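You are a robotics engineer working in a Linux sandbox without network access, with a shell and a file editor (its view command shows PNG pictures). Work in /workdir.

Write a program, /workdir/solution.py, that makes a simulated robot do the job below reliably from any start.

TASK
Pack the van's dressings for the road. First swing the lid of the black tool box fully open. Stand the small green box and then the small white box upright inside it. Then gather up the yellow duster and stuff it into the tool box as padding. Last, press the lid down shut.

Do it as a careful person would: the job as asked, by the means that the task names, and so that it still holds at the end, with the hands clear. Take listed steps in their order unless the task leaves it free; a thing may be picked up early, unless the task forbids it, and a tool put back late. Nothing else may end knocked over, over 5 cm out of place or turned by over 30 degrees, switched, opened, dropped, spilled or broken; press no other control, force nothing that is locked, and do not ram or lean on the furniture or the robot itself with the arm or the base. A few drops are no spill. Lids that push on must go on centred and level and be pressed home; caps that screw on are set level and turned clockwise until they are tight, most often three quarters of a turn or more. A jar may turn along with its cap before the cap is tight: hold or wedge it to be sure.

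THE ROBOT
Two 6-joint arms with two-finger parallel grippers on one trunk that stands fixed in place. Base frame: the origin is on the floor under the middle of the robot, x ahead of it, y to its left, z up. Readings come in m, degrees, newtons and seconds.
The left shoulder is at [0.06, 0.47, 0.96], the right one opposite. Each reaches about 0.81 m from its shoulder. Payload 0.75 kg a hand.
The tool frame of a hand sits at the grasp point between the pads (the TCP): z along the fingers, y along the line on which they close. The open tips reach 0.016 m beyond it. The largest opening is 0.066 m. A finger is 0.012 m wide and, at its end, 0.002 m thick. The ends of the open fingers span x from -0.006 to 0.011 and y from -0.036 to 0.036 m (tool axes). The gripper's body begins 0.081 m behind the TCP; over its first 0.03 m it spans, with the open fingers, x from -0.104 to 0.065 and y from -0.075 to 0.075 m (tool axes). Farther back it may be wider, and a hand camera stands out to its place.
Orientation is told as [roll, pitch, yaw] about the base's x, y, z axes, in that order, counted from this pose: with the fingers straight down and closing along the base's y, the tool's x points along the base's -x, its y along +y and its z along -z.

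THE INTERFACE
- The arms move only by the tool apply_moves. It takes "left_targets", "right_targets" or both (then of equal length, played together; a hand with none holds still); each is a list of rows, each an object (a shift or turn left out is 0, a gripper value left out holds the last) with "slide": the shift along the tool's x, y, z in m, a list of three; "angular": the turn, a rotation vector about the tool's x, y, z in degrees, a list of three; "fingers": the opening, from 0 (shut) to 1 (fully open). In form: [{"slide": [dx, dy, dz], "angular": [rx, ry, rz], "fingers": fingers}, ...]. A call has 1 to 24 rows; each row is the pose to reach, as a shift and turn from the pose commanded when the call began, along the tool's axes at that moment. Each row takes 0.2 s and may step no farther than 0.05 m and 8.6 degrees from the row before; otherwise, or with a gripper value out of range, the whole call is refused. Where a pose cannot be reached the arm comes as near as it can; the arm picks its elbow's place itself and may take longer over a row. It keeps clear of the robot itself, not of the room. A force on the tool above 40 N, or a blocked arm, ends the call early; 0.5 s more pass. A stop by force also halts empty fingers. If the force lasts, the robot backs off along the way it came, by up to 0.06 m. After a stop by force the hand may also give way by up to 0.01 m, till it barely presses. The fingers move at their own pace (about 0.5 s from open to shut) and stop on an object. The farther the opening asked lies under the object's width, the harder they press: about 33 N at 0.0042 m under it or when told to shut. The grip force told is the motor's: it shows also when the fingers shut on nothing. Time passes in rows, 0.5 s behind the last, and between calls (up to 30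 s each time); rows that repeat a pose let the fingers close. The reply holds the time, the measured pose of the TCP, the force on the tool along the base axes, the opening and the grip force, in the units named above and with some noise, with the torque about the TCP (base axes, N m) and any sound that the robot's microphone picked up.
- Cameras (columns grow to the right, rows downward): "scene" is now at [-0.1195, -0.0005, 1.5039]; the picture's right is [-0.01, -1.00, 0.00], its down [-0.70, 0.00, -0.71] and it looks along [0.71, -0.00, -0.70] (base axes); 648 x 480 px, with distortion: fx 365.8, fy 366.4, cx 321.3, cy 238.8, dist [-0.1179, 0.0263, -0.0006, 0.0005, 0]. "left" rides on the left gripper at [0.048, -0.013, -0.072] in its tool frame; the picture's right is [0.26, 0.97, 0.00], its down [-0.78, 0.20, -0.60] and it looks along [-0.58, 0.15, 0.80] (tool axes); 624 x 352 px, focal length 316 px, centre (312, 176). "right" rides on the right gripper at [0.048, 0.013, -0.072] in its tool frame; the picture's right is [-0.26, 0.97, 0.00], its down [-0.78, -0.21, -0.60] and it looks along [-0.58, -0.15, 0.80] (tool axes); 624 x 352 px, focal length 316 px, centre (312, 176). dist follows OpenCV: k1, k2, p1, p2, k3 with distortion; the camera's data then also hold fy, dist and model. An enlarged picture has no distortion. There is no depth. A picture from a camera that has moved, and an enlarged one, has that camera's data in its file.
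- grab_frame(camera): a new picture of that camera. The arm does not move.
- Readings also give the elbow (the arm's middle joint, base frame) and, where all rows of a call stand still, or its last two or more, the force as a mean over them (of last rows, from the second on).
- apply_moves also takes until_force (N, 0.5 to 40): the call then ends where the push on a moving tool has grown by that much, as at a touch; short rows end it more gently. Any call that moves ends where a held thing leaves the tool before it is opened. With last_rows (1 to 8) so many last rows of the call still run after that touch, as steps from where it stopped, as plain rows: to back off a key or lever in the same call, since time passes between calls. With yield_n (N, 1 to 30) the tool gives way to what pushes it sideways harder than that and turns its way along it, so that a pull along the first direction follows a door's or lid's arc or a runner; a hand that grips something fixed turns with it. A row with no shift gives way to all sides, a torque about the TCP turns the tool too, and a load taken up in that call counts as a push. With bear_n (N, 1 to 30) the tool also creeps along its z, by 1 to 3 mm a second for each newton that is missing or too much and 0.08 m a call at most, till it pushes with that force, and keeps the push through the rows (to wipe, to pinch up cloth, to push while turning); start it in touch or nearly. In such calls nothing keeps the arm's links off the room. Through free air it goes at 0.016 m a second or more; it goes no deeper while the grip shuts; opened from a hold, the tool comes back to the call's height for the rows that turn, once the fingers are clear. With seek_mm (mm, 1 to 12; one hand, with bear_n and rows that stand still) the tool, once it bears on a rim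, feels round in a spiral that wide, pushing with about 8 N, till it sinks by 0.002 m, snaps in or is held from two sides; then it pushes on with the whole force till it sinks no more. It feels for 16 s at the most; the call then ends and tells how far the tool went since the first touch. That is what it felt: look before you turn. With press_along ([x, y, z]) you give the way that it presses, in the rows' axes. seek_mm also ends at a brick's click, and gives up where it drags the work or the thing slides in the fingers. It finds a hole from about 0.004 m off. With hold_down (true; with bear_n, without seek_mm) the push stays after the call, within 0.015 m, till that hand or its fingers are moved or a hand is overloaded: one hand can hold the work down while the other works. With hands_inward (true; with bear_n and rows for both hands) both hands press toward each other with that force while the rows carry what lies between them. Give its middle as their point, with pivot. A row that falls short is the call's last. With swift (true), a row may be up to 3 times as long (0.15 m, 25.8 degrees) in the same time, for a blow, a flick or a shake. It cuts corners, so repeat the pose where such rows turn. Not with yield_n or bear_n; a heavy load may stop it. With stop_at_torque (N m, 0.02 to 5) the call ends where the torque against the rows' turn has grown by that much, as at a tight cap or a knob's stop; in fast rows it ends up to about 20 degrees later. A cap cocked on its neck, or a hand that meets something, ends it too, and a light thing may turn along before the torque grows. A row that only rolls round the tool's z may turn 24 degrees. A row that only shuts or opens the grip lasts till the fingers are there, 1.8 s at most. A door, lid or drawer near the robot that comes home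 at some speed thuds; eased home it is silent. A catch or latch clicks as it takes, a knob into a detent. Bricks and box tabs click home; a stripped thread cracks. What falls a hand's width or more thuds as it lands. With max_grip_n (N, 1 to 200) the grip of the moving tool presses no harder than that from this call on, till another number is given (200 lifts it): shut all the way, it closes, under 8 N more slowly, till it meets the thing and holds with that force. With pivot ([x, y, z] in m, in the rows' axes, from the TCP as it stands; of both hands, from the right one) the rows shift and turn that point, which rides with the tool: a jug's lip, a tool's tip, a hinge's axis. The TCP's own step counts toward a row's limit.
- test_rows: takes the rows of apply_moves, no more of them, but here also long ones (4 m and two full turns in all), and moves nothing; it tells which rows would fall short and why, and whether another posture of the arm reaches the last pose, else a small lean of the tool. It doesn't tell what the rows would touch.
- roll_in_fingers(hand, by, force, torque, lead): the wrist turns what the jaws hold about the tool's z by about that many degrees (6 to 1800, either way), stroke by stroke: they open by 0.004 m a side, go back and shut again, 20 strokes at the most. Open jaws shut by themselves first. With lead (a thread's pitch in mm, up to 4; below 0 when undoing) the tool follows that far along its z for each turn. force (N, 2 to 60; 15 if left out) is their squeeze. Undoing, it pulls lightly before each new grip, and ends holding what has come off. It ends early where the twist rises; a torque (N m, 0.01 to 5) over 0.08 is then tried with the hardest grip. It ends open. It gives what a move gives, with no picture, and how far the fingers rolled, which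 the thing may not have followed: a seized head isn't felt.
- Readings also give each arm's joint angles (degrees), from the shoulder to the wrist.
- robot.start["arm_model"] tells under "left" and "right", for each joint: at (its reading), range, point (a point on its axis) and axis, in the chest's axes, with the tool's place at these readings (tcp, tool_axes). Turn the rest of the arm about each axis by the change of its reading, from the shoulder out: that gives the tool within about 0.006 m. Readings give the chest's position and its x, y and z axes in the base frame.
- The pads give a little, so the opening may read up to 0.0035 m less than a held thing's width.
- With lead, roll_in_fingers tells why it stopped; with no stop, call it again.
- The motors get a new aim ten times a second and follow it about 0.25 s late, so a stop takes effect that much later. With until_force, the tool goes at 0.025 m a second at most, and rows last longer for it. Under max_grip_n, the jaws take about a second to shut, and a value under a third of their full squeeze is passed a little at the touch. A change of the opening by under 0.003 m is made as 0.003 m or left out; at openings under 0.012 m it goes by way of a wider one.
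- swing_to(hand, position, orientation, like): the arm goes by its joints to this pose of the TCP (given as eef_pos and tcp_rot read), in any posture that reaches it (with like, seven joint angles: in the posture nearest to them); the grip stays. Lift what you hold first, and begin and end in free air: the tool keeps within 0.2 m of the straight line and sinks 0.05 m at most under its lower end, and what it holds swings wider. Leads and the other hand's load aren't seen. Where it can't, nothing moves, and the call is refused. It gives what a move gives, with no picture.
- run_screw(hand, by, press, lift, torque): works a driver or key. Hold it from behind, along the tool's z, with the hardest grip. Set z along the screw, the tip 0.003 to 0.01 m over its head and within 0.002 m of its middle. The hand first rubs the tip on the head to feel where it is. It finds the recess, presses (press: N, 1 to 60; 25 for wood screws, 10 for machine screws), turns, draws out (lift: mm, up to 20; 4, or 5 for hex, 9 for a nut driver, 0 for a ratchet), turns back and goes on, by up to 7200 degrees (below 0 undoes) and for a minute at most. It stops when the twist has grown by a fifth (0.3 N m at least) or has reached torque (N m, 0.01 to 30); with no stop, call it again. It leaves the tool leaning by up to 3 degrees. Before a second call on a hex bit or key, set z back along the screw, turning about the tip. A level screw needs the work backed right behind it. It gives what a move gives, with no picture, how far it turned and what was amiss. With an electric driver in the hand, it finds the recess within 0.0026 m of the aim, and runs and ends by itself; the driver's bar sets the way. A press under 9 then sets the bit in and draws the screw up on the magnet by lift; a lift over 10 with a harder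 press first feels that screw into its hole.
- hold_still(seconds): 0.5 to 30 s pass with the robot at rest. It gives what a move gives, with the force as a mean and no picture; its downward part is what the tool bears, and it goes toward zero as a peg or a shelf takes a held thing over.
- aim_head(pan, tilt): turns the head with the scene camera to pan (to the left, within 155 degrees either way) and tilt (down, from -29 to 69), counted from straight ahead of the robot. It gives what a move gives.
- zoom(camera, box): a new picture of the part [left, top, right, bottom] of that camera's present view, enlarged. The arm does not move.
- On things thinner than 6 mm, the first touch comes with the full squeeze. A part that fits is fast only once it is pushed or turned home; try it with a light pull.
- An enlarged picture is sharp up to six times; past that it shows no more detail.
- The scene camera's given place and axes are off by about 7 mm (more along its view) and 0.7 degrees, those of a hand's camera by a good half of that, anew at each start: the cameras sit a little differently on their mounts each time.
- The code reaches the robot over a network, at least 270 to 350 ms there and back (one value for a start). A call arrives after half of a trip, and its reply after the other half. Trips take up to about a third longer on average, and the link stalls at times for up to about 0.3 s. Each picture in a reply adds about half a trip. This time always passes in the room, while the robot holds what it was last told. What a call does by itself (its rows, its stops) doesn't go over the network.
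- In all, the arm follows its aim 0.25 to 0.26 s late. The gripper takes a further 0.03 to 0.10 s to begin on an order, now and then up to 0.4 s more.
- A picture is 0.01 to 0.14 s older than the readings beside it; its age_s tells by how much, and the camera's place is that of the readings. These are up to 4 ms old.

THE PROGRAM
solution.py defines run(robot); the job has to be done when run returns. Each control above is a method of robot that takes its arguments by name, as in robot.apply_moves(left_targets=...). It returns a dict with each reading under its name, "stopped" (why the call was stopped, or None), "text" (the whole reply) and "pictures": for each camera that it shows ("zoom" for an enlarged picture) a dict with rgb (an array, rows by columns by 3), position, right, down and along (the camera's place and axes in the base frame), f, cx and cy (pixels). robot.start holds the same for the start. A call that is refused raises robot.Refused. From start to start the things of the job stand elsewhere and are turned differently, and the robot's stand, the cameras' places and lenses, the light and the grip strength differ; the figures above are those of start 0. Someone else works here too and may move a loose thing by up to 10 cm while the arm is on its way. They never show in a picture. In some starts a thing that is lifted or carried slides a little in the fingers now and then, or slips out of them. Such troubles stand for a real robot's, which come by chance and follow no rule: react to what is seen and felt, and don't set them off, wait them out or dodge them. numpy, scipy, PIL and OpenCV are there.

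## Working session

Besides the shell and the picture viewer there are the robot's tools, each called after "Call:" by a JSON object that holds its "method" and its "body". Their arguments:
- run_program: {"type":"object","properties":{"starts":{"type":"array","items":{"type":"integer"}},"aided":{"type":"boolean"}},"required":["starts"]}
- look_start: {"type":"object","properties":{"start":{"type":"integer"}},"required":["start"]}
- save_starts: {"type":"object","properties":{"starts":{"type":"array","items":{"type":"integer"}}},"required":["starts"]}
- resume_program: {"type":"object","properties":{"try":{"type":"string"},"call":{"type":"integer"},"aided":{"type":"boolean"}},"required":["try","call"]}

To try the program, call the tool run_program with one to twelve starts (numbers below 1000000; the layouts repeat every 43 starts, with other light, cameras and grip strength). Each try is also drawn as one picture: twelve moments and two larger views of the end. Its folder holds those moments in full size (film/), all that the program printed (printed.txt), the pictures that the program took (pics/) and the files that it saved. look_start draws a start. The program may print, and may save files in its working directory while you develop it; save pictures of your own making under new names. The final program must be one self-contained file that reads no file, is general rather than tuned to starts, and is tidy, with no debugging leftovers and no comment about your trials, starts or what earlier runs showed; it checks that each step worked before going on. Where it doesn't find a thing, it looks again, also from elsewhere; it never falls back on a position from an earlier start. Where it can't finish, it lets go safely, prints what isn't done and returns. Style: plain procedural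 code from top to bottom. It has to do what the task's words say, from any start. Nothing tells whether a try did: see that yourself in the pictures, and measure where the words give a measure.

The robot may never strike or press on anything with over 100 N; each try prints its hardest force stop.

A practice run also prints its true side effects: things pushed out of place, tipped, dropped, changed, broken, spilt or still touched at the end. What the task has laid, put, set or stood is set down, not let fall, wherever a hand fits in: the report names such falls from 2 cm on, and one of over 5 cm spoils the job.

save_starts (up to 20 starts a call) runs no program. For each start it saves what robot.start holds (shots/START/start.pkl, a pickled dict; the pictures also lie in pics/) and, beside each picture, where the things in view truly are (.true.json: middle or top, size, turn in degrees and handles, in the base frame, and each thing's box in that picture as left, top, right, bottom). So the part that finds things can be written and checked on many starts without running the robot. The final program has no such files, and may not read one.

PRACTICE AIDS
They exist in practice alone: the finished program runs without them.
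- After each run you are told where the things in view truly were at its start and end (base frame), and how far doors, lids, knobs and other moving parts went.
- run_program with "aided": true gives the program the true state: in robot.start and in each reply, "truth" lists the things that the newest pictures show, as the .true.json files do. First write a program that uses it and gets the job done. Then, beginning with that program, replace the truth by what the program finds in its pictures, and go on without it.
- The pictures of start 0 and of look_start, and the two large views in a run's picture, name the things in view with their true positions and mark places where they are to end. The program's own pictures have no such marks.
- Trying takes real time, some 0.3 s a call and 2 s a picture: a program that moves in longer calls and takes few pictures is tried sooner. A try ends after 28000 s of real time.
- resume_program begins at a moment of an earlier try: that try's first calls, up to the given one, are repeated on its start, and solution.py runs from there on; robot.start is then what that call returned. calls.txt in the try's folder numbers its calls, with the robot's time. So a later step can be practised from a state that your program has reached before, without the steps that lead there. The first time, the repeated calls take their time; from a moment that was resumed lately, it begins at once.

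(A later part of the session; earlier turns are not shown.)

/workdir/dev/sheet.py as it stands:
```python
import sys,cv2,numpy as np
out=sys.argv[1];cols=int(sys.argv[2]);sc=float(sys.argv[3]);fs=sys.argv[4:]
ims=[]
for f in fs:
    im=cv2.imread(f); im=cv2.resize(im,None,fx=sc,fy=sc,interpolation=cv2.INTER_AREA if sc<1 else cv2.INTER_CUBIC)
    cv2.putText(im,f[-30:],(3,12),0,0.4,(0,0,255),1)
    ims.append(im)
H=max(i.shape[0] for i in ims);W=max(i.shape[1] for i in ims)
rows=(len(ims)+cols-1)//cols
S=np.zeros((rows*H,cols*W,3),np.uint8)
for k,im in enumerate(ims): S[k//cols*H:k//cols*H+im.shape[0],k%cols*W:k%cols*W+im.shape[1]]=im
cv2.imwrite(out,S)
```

View /tmp/s.jpg

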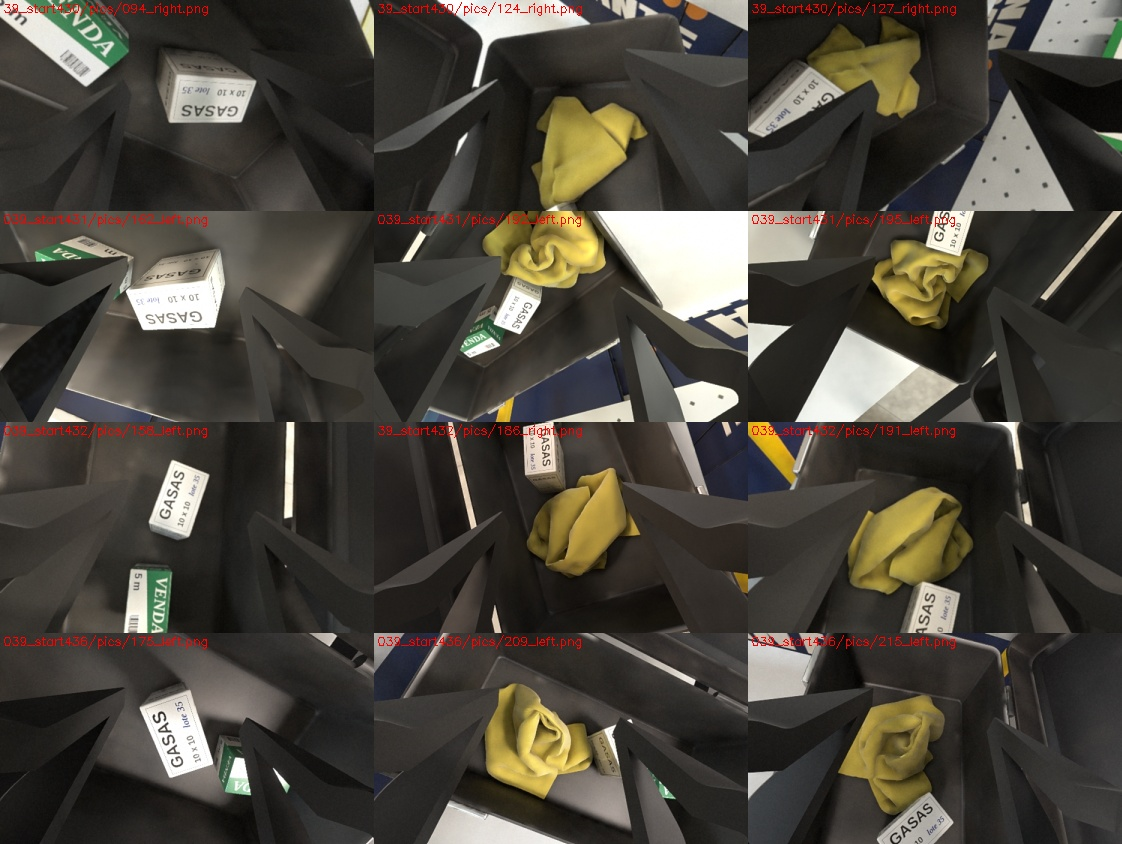

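Call:
{"method": "run_program", "body": {"starts": [442,443,444,445,446,447,448,449,450,451,452,453]}}

```text
start 442: the program ran to its end; ended at 443 s after 188 calls; force stops 0; side effects: none; picture: runs/040_start442/film.png
truly, at the start (base frame, m): tool box lid middle [0.505, 0.06, 1.12], turned to 68.0 degrees (shut 0.0, open 105.0); bandage box middle [0.324, -0.291, 0.912], turned 2.0 degrees; tool box top [0.4, 0.06, 0.884], turned -90.0 degrees; gauze box middle [0.496, -0.361, 0.92], turned 112.0 degrees; van duster middle [0.473, 0.4, 0.881], its own corners [[0.284, 0.496, 0.882], [0.296, 0.294, 0.881], [0.654, 0.31, 0.881], [0.643, 0.512, 0.881]], 100% lying open; tool box middle [0.4, 0.06, 0.941], turned -90.0 degrees; torch middle [0.42, 0.6, 0.902], turned -70.0 degrees; loading list board middle [0.641, 0.45, 1.242], turned -90.0 degrees; gate key middle [0.641, -0.355, 1.25], turned -90.0 degrees; kiosk key middle [0.641, -0.28, 1.25], turned -90.0 degrees; daily check board middle [0.641, 0.65, 1.242], turned -90.0 degrees; cleaning list board middle [0.641, 0.25, 1.242], turned -90.0 degrees; ramp key middle [0.641, -0.205, 1.25], turned -90.0 degrees
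truly, at the end (base frame, m): tool box lid middle [0.396, 0.055, 1.047], turned to -0.0 degrees (shut 0.0, open 105.0); bandage box middle [0.346, 0.119, 0.916], turned 82.0 degrees; tool box top [0.397, 0.055, 0.884], turned -94.0 degrees; gauze box middle [0.43, 0.175, 0.924], turned -139.0 degrees; van duster middle [0.387, 0.016, 0.902], its own corners [[0.405, 0.122, 0.886], [0.344, 0.085, 0.885], [0.407, -0.014, 0.885], [0.379, 0.009, 0.885]], 25% lying open; tool box middle [0.397, 0.055, 0.941], turned -94.0 degrees; torch middle [0.42, 0.6, 0.902], turned -70.0 degrees; loading list board middle [0.641, 0.45, 1.242], turned -90.0 degrees; gate key middle [0.641, -0.355, 1.25], turned -90.0 degrees; kiosk key middle [0.641, -0.28, 1.25], turned -90.0 degrees; daily check board middle [0.641, 0.65, 1.242], turned -90.0 degrees; cleaning list board middle [0.641, 0.25, 1.242], turned -90.0 degrees; ramp key middle [0.641, -0.205, 1.25], turned -90.0 degrees
truly, parts that move: tool box lid turns from 0 (shut) to 105 (open) degrees: 68 at the start, -0 to 105 on the way, -0 at the end

start 443: the program ran to its end; ended at 459 s after 188 calls; force stops 0; side effects: none; picture: runs/040_start443/film.png
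truly, at the start (base frame, m): tool box lid middle [0.368, -0.027, 1.12], turned to 68.0 degrees (shut 0.0, open 105.0); bandage box middle [0.488, -0.347, 0.912], turned 84.0 degrees; gauze box middle [0.381, -0.455, 0.92], turned 134.0 degrees; van duster middle [0.523, 0.35, 0.881], its own corners [[0.334, 0.446, 0.882], [0.346, 0.244, 0.881], [0.704, 0.26, 0.881], [0.693, 0.462, 0.881]], 100% lying open; tool box middle [0.469, 0.003, 0.941], turned 107.0 degrees; torch middle [0.47, 0.55, 0.902], turned -70.0 degrees; gate key middle [0.691, -0.405, 1.25], turned -90.0 degrees; loading list board middle [0.691, 0.4, 1.242], turned -90.0 degrees; kiosk key middle [0.691, -0.33, 1.25], turned -90.0 degrees; daily check board middle [0.691, 0.6, 1.242], turned -90.0 degrees
truly, at the end (base frame, m): tool box lid middle [0.47, 0.003, 1.047], turned to -0.0 degrees (shut 0.0, open 105.0); gauze box middle [0.462, 0.007, 0.924], turned 106.0 degrees; van duster middle [0.492, -0.065, 0.912], its own corners [[0.521, 0.044, 0.889], [0.423, -0.047, 0.899], [0.424, -0.106, 0.887], [0.552, -0.052, 0.891]], 25% lying open; tool box middle [0.469, 0.003, 0.941], turned 107.0 degrees; torch middle [0.47, 0.55, 0.902], turned -70.0 degrees; gate key middle [0.691, -0.405, 1.25], turned -90.0 degrees; loading list board middle [0.691, 0.4, 1.242], turned -90.0 degrees; kiosk key middle [0.691, -0.33, 1.25], turned -90.0 degrees; daily check board middle [0.691, 0.6, 1.242], turned -90.0 degrees
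truly, parts that move: tool box lid turns from 0 (shut) to 105 (open) degrees: 68 at the start, -0 to 105 on the way, -0 at the end

start 444: the program ran to its end; ended at 347 s after 148 calls; force stops 0; side effects: none; picture: runs/040_start444/film.png
truly, at the start (base frame, m): tool box lid middle [0.325, 0.041, 1.12], turned to 68.0 degrees (shut 0.0, open 105.0); bandage box middle [0.318, -0.285, 0.912], turned -95.0 degrees; gauze box middle [0.444, -0.364, 0.92], turned 60.0 degrees; van duster middle [0.473, 0.4, 0.881], its own corners [[0.284, 0.496, 0.882], [0.296, 0.294, 0.881], [0.654, 0.31, 0.881], [0.643, 0.512, 0.881]], 100% lying open; tool box middle [0.43, 0.045, 0.941], turned 92.0 degrees; torch middle [0.42, 0.6, 0.902], turned -70.0 degrees; loading list board middle [0.641, 0.45, 1.242], turned -90.0 degrees; gate key middle [0.641, -0.355, 1.25], turned -90.0 degrees; daily check board middle [0.641, 0.65, 1.242], turned -90.0 degrees; kiosk key middle [0.641, -0.28, 1.25], turned -90.0 degrees; cleaning list board middle [0.641, 0.25, 1.242], turned -90.0 degrees; ramp key middle [0.641, -0.205, 1.25], turned -90.0 degrees
truly, at the end (base frame, m): tool box lid middle [0.432, 0.045, 1.047], turned to -0.0 degrees (shut 0.0, open 105.0); bandage box middle [0.42, 0.175, 0.916], turned 80.0 degrees; gauze box middle [0.446, -0.011, 0.924], turned 80.0 degrees; van duster middle [0.407, 0.088, 0.906], its own corners [[0.405, 0.143, 0.902], [0.432, 0.138, 0.885], [0.398, 0.113, 0.886], [0.463, 0.02, 0.885]], 18% lying open; tool box middle [0.431, 0.045, 0.941], turned 92.0 degrees; torch middle [0.42, 0.6, 0.902], turned -70.0 degrees; loading list board middle [0.641, 0.45, 1.242], turned -90.0 degrees; gate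 key middle [0.641, -0.355, 1.25], turned -90.0 degrees; kiosk key middle [0.641, -0.28, 1.25], turned -90.0 degrees; daily check board middle [0.641, 0.65, 1.242], turned -90.0 degrees; cleaning list board middle [0.641, 0.25, 1.242], turned -90.0 degrees; ramp key middle [0.641, -0.205, 1.25], turned -90.0 degrees
truly, parts that move: tool box lid turns from 0 (shut) to 105 (open) degrees: 68 at the start, -0 to 105 on the way, -0 at the end

start 445: the program ran to its end; ended at 419 s after 164 calls; force stops 0; side effects: none; picture: runs/040_start445/film.png
truly, at the start (base frame, m): tool box lid middle [0.358, -0.02, 1.12], turned to 67.6 degrees (shut 0.0, open 105.0); bandage box middle [0.3, -0.323, 0.912], turned -157.0 degrees; gauze box middle [0.275, -0.429, 0.92], turned 70.0 degrees; van duster middle [0.423, 0.35, 0.881], its own corners [[0.234, 0.446, 0.882], [0.246, 0.244, 0.881], [0.604, 0.26, 0.881], [0.593, 0.462, 0.881]], 100% lying open; tool box middle [0.456, 0.017, 0.941], turned 111.0 degrees; torch middle [0.37, 0.55, 0.902], turned -70.0 degrees; gate key middle [0.591, -0.405, 1.25], turned -90.0 degrees; loading list board middle [0.591, 0.4, 1.242], turned -90.0 degrees; kiosk key middle [0.591, -0.33, 1.25], turned -90.0 degrees; daily check board middle [0.591, 0.6, 1.242], turned -90.0 degrees; ramp key middle [0.591, -0.255, 1.25], turned -90.0 degrees; cleaning list board middle [0.591, 0.2, 1.242], turned -90.0 degrees
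truly, at the end (base frame, m): tool box lid middle [0.457, 0.018, 1.047], turned to -0.0 degrees (shut 0.0, open 105.0); bandage box middle [0.405, 0.134, 0.916], turned -68.0 degrees; gauze box middle [0.478, 0.056, 0.924], turned -23.0 degrees; van duster middle [0.463, -0.037, 0.904], its own corners [[0.418, -0.004, 0.885], [0.505, 0.017, 0.885], [0.457, -0.095, 0.885], [0.536, -0.004, 0.885]], 26% lying open; tool box middle [0.456, 0.018, 0.941], turned 111.0 degrees; torch middle [0.37, 0.55, 0.902], turned -70.0 degrees; gate key middle [0.591, -0.405, 1.25], turned -90.0 degrees; loading list board middle [0.591, 0.4, 1.242], turned -90.0 degrees; kiosk key middle [0.591, -0.33, 1.25], turned -90.0 degrees; daily check board middle [0.591, 0.6, 1.242], turned -90.0 degrees; ramp key middle [0.591, -0.255, 1.25], turned -90.0 degrees; cleaning list board middle [0.591, 0.2, 1.242], turned -90.0 degrees
truly, parts that move: tool box lid turns from 0 (shut) to 105 (open) degrees: 67.6 at the start, -0 to 105 on the way, -0 at the end

start 446: the program ran to its end; ended at 445 s after 186 calls; force stops 0; side effects: none; picture: runs/040_start446/film.png
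truly, at the start (base frame, m): tool box lid middle [0.549, 0.073, 1.12], turned to 68.0 degrees (shut 0.0, open 105.0); bandage box middle [0.345, -0.216, 0.912], turned -15.0 degrees; gauze box middle [0.492, -0.383, 0.92], turned 100.0 degrees; van duster middle [0.473, 0.4, 0.881], its own corners [[0.284, 0.496, 0.882], [0.296, 0.294, 0.881], [0.654, 0.31, 0.881], [0.643, 0.512, 0.881]], 100% lying open; tool box middle [0.444, 0.072, 0.941], turned -89.0 degrees; torch middle [0.42, 0.6, 0.902], turned -70.0 degrees; loading list board middle [0.641, 0.45, 1.242], turned -90.0 degrees; gate key middle [0.641, -0.355, 1.25], turned -90.0 degrees; kiosk key middle [0.641, -0.28, 1.25], turned -90.0 degrees; daily check board middle [0.641, 0.65, 1.242], turned -90.0 degrees; cleaning list board middle [0.641, 0.25, 1.242], turned -90.0 degrees; ramp key middle [0.641, -0.205, 1.25], turned -90.0 degrees
truly, at the end (base frame, m): tool box lid middle [0.431, 0.073, 1.047], turned to -0.0 degrees (shut 0.0, open 105.0); bandage box middle [0.415, 0.2, 0.916], turned -63.0 degrees; tool box top [0.432, 0.073, 0.884], turned -94.0 degrees; gauze box middle [0.441, 0.096, 0.924], turned 118.0 degrees; van duster middle [0.424, -0.001, 0.906], its own corners [[0.484, 0.098, 0.914], [0.409, 0.041, 0.885], [0.339, 0.008, 0.885], [0.478, -0.051, 0.885]], 23% lying open; tool box middle [0.432, 0.073, 0.941], turned -94.0 degrees; torch middle [0.42, 0.6, 0.902], turned -70.0 degrees; loading list board middle [0.641, 0.45, 1.242], turned -90.0 degrees; gate key middle [0.641, -0.355, 1.25], turned -90.0 degrees; kiosk key middle [0.641, -0.28, 1.25], turned -90.0 degrees; daily check board middle [0.641, 0.65, 1.242], turned -90.0 degrees; cleaning list board middle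 [0.654, 0.25, 1.242], turned -89.0 degrees; ramp key middle [0.641, -0.205, 1.25], turned -90.0 degrees
truly, parts that move: tool box lid turns from 0 (shut) to 105 (open) degrees: 68 at the start, -0 to 105 on the way, -0 at the end

start 447: the program ran to its end; ended at 408 s after 160 calls; force stops 0; side effects: none; picture: runs/040_start447/film.png
truly, at the start (base frame, m): tool box lid middle [0.37, 0.013, 1.12], turned to 68.0 degrees (shut 0.0, open 105.0); bandage box middle [0.427, -0.275, 0.912], turned -129.0 degrees; gauze box middle [0.449, -0.381, 0.92], turned 161.0 degrees; van duster middle [0.523, 0.35, 0.881], its own corners [[0.334, 0.446, 0.882], [0.346, 0.244, 0.881], [0.704, 0.26, 0.881], [0.693, 0.462, 0.881]], 100% lying open; tool box middle [0.475, 0.017, 0.941], turned 92.0 degrees; torch middle [0.47, 0.55, 0.902], turned -70.0 degrees; gate key middle [0.691, -0.405, 1.25], turned -90.0 degrees; loading list board middle [0.691, 0.4, 1.242], turned -90.0 degrees; kiosk key middle [0.691, -0.33, 1.25], turned -90.0 degrees; daily check board middle [0.691, 0.6, 1.242], turned -90.0 degrees
truly, at the end (base frame, m): tool box lid middle [0.476, 0.017, 1.047], turned to -0.0 degrees (shut 0.0, open 105.0); bandage box middle [0.466, 0.104, 0.916], turned 93.0 degrees; gauze box middle [0.491, -0.037, 0.924], turned -106.0 degrees; van duster middle [0.472, 0.04, 0.914], its own corners [[0.441, 0.093, 0.928], [0.412, -0.028, 0.885], [0.521, -0.008, 0.885], [0.456, 0.076, 0.954]], 20% lying open; tool box middle [0.475, 0.017, 0.941], turned 92.0 degrees; torch middle [0.47, 0.55, 0.902], turned -70.0 degrees; gate key middle [0.691, -0.405, 1.25], turned -90.0 degrees; loading list board middle [0.691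, 0.4, 1.242], turned -90.0 degrees; kiosk key middle [0.691, -0.33, 1.25], turned -90.0 degrees; daily check board middle [0.691, 0.6, 1.242], turned -90.0 degrees
truly, parts that move: tool box lid turns from 0 (shut) to 105 (open) degrees: 68 at the start, -0 to 105 on the way, -0 at the end

start 448: the program ran to its end; ended at 414 s after 168 calls; force stops 0; side effects: none; picture: runs/040_start448/film.png
truly, at the start (base frame, m): tool box lid middle [0.469, 0.085, 1.12], turned to 68.0 degrees (shut 0.0, open 105.0); bandage box middle [0.293, -0.213, 0.912], turned -116.0 degrees; tool box top [0.364, 0.086, 0.884], turned -91.0 degrees; gauze box middle [0.432, -0.408, 0.92], turned 15.0 degrees; van duster middle [0.423, 0.4, 0.881], its own corners [[0.234, 0.496, 0.882], [0.246, 0.294, 0.881], [0.604, 0.31, 0.881], [0.593, 0.512, 0.881]], 100% lying open; tool box middle [0.364, 0.086, 0.941], turned -91.0 degrees; torch middle [0.37, 0.6, 0.902], turned -70.0 degrees; loading list board middle [0.591, 0.45, 1.242], turned -90.0 degrees; gate key middle [0.591, -0.355, 1.25], turned -90.0 degrees; daily check board middle [0.591, 0.65, 1.242], turned -90.0 degrees; kiosk key middle [0.591, -0.28, 1.25], turned -90.0 degrees; cleaning list board middle [0.591, 0.25, 1.242], turned -90.0 degrees; ramp key middle [0.591, -0.205, 1.25], turned -90.0 degrees
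truly, at the end (base frame, m): tool box lid middle [0.362, 0.087, 1.047], turned to -0.0 degrees (shut 0.0, open 105.0); bandage box middle [0.378, 0.004, 0.916], turned -117.0 degrees; gauze box middle [0.327, 0.086, 0.924], turned 28.0 degrees; van duster middle [0.343, 0.177, 0.897], its own corners [[0.377, 0.25, 0.885], [0.282, 0.245, 0.885], [0.336, 0.174, 0.885], [0.371, 0.133, 0.885]], 22% lying open; tool box middle [0.363, 0.087, 0.941], turned -91.0 degrees; torch middle [0.37, 0.6, 0.902], turned -70.0 degrees; loading list board middle [0.591, 0.45, 1.242], turned -90.0 degrees; gate key middle [0.591, -0.355, 1.25], turned -90.0 degrees; kiosk key middle [0.591, -0.28, 1.25], turned -90.0 degrees; daily check board middle [0.591, 0.65, 1.242], turned -90.0 degrees; cleaning list board middle [0.598, 0.25, 1.242], turned -89.0 degrees; ramp key middle [0.591, -0.205, 1.25], turned -90.0 degrees
truly, parts that move: tool box lid turns from 0 (shut) to 105 (open) degrees: 68 at the start, -0 to 105 on the way, -0 at the end

start 449: the program ran to its end; ended at 328 s after 135 calls; force stops 0; side effects: none; picture: runs/040_start449/film.png
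truly, at the start (base frame, m): tool box lid middle [0.455, 0.06, 1.12], turned to 68.0 degrees (shut 0.0, open 105.0); bandage box middle [0.38, -0.278, 0.912], turned -121.0 degrees; tool box top [0.35, 0.06, 0.884], turned -90.0 degrees; gauze box middle [0.278, -0.309, 0.92], turned 27.0 degrees; van duster middle [0.423, 0.4, 0.881], its own corners [[0.234, 0.496, 0.882], [0.246, 0.294, 0.881], [0.604, 0.31, 0.881], [0.593, 0.512, 0.881]], 100% lying open; tool box middle [0.35, 0.06, 0.941], turned -90.0 degrees; torch middle [0.37, 0.6, 0.902], turned -70.0 degrees; loading list board middle [0.591, 0.45, 1.242], turned -90.0 degrees; gate key middle [0.591, -0.355, 1.25], turned -90.0 degrees; daily check board middle [0.591, 0.65, 1.242], turned -90.0 degrees; kiosk key middle [0.591, -0.28, 1.25], turned -90.0 degrees; cleaning list board middle [0.591, 0.25, 1.242], turned -90.0 degrees; ramp key middle [0.591, -0.205, 1.25], turned -90.0 degrees
truly, at the end (base frame, m): tool box lid middle [0.349, 0.065, 1.047], turned to -0.0 degrees (shut 0.0, open 105.0); bandage box middle [0.351, -0.055, 0.916], turned 109.0 degrees; tool box top [0.35, 0.065, 0.884], turned -89.0 degrees; gauze box middle [0.336, 0.046, 0.924], turned 108.0 degrees; van duster middle [0.326, 0.158, 0.901], its own corners [[0.335, 0.176, 0.886], [0.281, 0.203, 0.889], [0.312, 0.148, 0.885], [0.373, 0.085, 0.885]], 22% lying open; tool box middle [0.35, 0.065, 0.941], turned -89.0 degrees; torch middle [0.37, 0.6, 0.902], turned -70.0 degrees; loading list board middle [0.591, 0.45, 1.242], turned -90.0 degrees; gate key middle [0.591, -0.355, 1.25], turned -90.0 degrees; daily check board middle [0.591, 0.65, 1.242], turned -90.0 degrees; kiosk key middle [0.591, -0.28,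 1.25], turned -90.0 degrees; cleaning list board middle [0.591, 0.25, 1.242], turned -90.0 degrees; ramp key middle [0.591, -0.205, 1.25], turned -90.0 degrees
truly, parts that move: tool box lid turns from 0 (shut) to 105 (open) degrees: 68 at the start, -0 to 105 on the way, -0 at the end

start 450: the program ran to its end; ended at 467 s after 203 calls; force stops 0; side effects: none; picture: runs/040_start450/film.png
truly, at the start (base frame, m): tool box lid middle [0.485, 0.137, 1.12], turned to 68.0 degrees (shut 0.0, open 105.0); bandage box middle [0.365, -0.141, 0.912], turned -59.0 degrees; tool box top [0.38, 0.125, 0.884], turned -83.0 degrees; gauze box middle [0.397, -0.342, 0.92], turned -30.0 degrees; van duster middle [0.423, 0.45, 0.881], its own corners [[0.234, 0.546, 0.882], [0.246, 0.344, 0.881], [0.604, 0.36, 0.881], [0.593, 0.562, 0.881]], 100% lying open; tool box middle [0.38, 0.125, 0.941], turned -83.0 degrees; loading list board middle [0.591, 0.5, 1.242], turned -90.0 degrees; torch middle [0.37, 0.65, 0.902], turned -70.0 degrees; gate key middle [0.591, -0.305, 1.25], turned -90.0 degrees; cleaning list board middle [0.591, 0.3, 1.242], turned -90.0 degrees; daily check board middle [0.591, 0.7, 1.242], turned -90.0 degrees; kiosk key middle [0.591, -0.23, 1.25], turned -90.0 degrees; ramp key middle [0.591, -0.155, 1.25], turned -90.0 degrees
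truly, at the end (base frame, m): tool box lid middle [0.371, 0.125, 1.047], turned to -0.0 degrees (shut 0.0, open 105.0); bandage box middle [0.313, 0.17, 0.916], turned -60.0 degrees; tool box top [0.372, 0.125, 0.884], turned -88.0 degrees; gauze box middle [0.368, 0.252, 0.924], turned 79.0 degrees; van duster middle [0.356, 0.065, 0.902], its own corners [[0.376, 0.169, 0.909], [0.321, 0.073, 0.89], [0.325, 0.056, 0.886], [0.414, 0.086, 0.885]], 27% lying open; tool box middle [0.372, 0.125, 0.941], turned -88.0 degrees; loading list board middle [0.591, 0.5, 1.242], turned -90.0 degrees; torch middle [0.37, 0.65, 0.902], turned -70.0 degrees; gate key middle [0.591, -0.305, 1.25], turned -90.0 degrees; cleaning list board middle [0.591, 0.3, 1.242], turned -90.0 degrees; daily check board middle [0.591, 0.7, 1.242], turned -90.0 degrees; kiosk key middle [0.591, -0.23, 1.25], turned -90.0 degrees; ramp key middle [0.591, -0.155, 1.25], turned -90.0 degrees
truly, parts that move: tool box lid turns from 0 (shut) to 105 (open) degrees: 68 at the start, -0 to 105 on the way, -0 at the end

start 451: the program ran to its end; ended at 376 s after 158 calls; force stops 0; side effects: none; picture: runs/040_start451/film.png
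truly, at the start (base frame, m): tool box lid middle [0.339, 0.087, 1.12], turned to 68.0 degrees (shut 0.0, open 105.0); bandage box middle [0.375, -0.224, 0.912], turned -125.0 degrees; gauze box middle [0.503, -0.235, 0.92], turned 107.0 degrees; van duster middle [0.523, 0.4, 0.881], its own corners [[0.334, 0.496, 0.882], [0.346, 0.294, 0.881], [0.704, 0.31, 0.881], [0.693, 0.512, 0.881]], 100% lying open; tool box middle [0.444, 0.083, 0.941], turned 88.0 degrees; torch middle [0.47, 0.6, 0.902], turned -70.0 degrees; loading list board middle [0.691, 0.45, 1.242], turned -90.0 degrees; gate key middle [0.691, -0.355, 1.25], turned -90.0 degrees; kiosk key middle [0.691, -0.28, 1.25], turned -90.0 degrees; daily check board middle [0.691, 0.65, 1.242], turned -90.0 degrees
truly, at the end (base frame, m): tool box lid middle [0.445, 0.083, 1.047], turned to -0.0 degrees (shut 0.0, open 105.0); bandage box middle [0.444, 0.213, 0.916], turned 91.0 degrees; tool box top [0.444, 0.083, 0.884], turned 88.0 degrees; gauze box middle [0.452, 0.022, 0.924], turned 59.0 degrees; van duster middle [0.431, 0.115, 0.899], its own corners [[0.438, 0.179, 0.894], [0.511, 0.154, 0.885], [0.436, 0.114, 0.885], [0.469, 0.122, 0.885]], 20% lying open; tool box middle [0.444, 0.083, 0.941], turned 88.0 degrees; torch middle [0.47, 0.6, 0.902], turned -70.0 degrees; loading list board middle [0.691, 0.45, 1.242], turned -90.0 degrees; gate key middle [0.691, -0.355, 1.25], turned -90.0 degrees; kiosk key middle [0.691, -0.28, 1.25], turned -90.0 degrees; daily check board middle [0.691, 0.65, 1.242], turned -90.0 degrees
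truly, parts that move: tool box lid turns from 0 (shut) to 105 (open) degrees: 68 at the start, -0 to 105 on the way, -0 at the end

start 452: the program ran to its end; ended at 434 s after 171 calls; force stops 0; side effects: none; picture: runs/040_start452/film.png
truly, at the start (base frame, m): tool box lid middle [0.447, -0.062, 1.12], turned to 68.0 degrees (shut 0.0, open 105.0); bandage box middle [0.445, -0.318, 0.912], turned -154.0 degrees; tool box top [0.449, 0.043, 0.884], turned 179.0 degrees; gauze box middle [0.402, -0.398, 0.92], turned 92.0 degrees; van duster middle [0.473, 0.35, 0.881], its own corners [[0.284, 0.446, 0.882], [0.296, 0.244, 0.881], [0.654, 0.26, 0.881], [0.643, 0.462, 0.881]], 100% lying open; tool box middle [0.449, 0.043, 0.941], turned 179.0 degrees; torch middle [0.42, 0.55, 0.902], turned -70.0 degrees; gate key middle [0.641, -0.405, 1.25], turned -90.0 degrees; loading list board middle [0.641, 0.4, 1.242], turned -90.0 degrees; kiosk key middle [0.641, -0.33, 1.25], turned -90.0 degrees; daily check board middle [0.641, 0.6, 1.242], turned -90.0 degrees; ramp key middle [0.641, -0.255, 1.25], turned -90.0 degrees; cleaning list board middle [0.641, 0.2, 1.242], turned -90.0 degrees
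truly, at the end (base frame, m): tool box lid middle [0.449, 0.045, 1.047], turned to -0.0 degrees (shut 0.0, open 105.0); bandage box middle [0.318, 0.031, 0.916], turned -151.0 degrees; tool box top [0.449, 0.043, 0.884], turned 179.0 degrees; gauze box middle [0.404, 0.063, 0.924], turned -92.0 degrees; van duster middle [0.523, 0.051, 0.904], its own corners [[0.499, 0.078, 0.885], [0.528, 0.045, 0.886], [0.545, -0.007, 0.89], [0.514, 0.09, 0.885]], 25% lying open; tool box middle [0.449, 0.043, 0.941], turned 179.0 degrees; torch middle [0.42, 0.55, 0.902], turned -70.0 degrees; gate key middle [0.641, -0.405, 1.25], turned -90.0 degrees; loading list board middle [0.641, 0.4, 1.242], turned -90.0 degrees; kiosk key middle [0.641, -0.33, 1.25], turned -90.0 degrees; daily check board middle [0.641, 0.6, 1.242], turned -90.0 degrees; ramp key middle [0.641, -0.255, 1.25], turned -90.0 degrees; cleaning list board middle [0.641, 0.2, 1.242], turned -90.0 degrees
truly, parts that move: tool box lid turns from 0 (shut) to 105 (open) degrees: 68 at the start, -0 to 105 on the way, -0 at the end

start 453: the program ran to its end; ended at 438 s after 177 calls; force stops 0; side effects: none; picture: runs/040_start453/film.png
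truly, at the start (base frame, m): tool box lid middle [0.583, 0.121, 1.12], turned to 68.0 degrees (shut 0.0, open 105.0); bandage box middle [0.478, -0.139, 0.912], turned 14.0 degrees; tool box top [0.478, 0.12, 0.884], turned -90.0 degrees; gauze box middle [0.503, -0.294, 0.92], turned -45.0 degrees; van duster middle [0.523, 0.45, 0.881], its own corners [[0.334, 0.546, 0.882], [0.346, 0.344, 0.881], [0.704, 0.36, 0.881], [0.693, 0.562, 0.881]], 100% lying open; tool box middle [0.478, 0.12, 0.941], turned -90.0 degrees; torch middle [0.47, 0.65, 0.902], turned -70.0 degrees; loading list board middle [0.691, 0.5, 1.242], turned -90.0 degrees; gate key middle [0.691, -0.305, 1.25], turned -90.0 degrees; cleaning list board middle [0.691, 0.3, 1.242], turned -90.0 degrees
truly, at the end (base frame, m): tool box lid middle [0.478, 0.125, 1.047], turned to -0.0 degrees (shut 0.0, open 105.0); tool box top [0.479, 0.125, 0.884], turned -88.0 degrees; gauze box middle [0.493, 0.147, 0.924], turned 138.0 degrees; van duster middle [0.473, 0.028, 0.9], its own corners [[0.463, 0.048, 0.888], [0.425, 0.021, 0.885], [0.479, 0.036, 0.885], [0.447, 0.052, 0.885]], 23% lying open; tool box middle [0.479, 0.125, 0.941], turned -88.0 degrees; torch middle [0.47, 0.65, 0.902], turned -70.0 degrees; loading list board middle [0.691, 0.5, 1.242], turned -90.0 degrees; gate key middle [0.691, -0.305, 1.25], turned -90.0 degrees
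truly, parts that move: tool box lid turns from 0 (shut) to 105 (open) degrees: 68 at the start, -0 to 105 on the way, -0 at the end
```

```bash
cd /workdir; cat src/[a-g]_*.py | cmp - solution.py && echo same; python3 dev/lint.py solution.py; cd dev; cat fin.py; python3 fin.py 040_start443 040_start453
```

```text
same
unused globals set()
long [] lines 1724
import sys,glob,subprocess
fs=[]
for r in sys.argv[1:]:
    d=glob.glob('../runs/*'+r)[-1]
    h=[f for f in sorted(glob.glob(d+'/pics/*.png')) if ('left' in f or 'right' in f) and '/000_' not in f]
    fs+=h[-3:]
    print(d,open(d+'/printed.txt').read().strip())
subprocess.run(['python3','sheet.py','/tmp/s.jpg','3','0.6']+fs)
../runs/040_start443 
../runs/040_start453 
```

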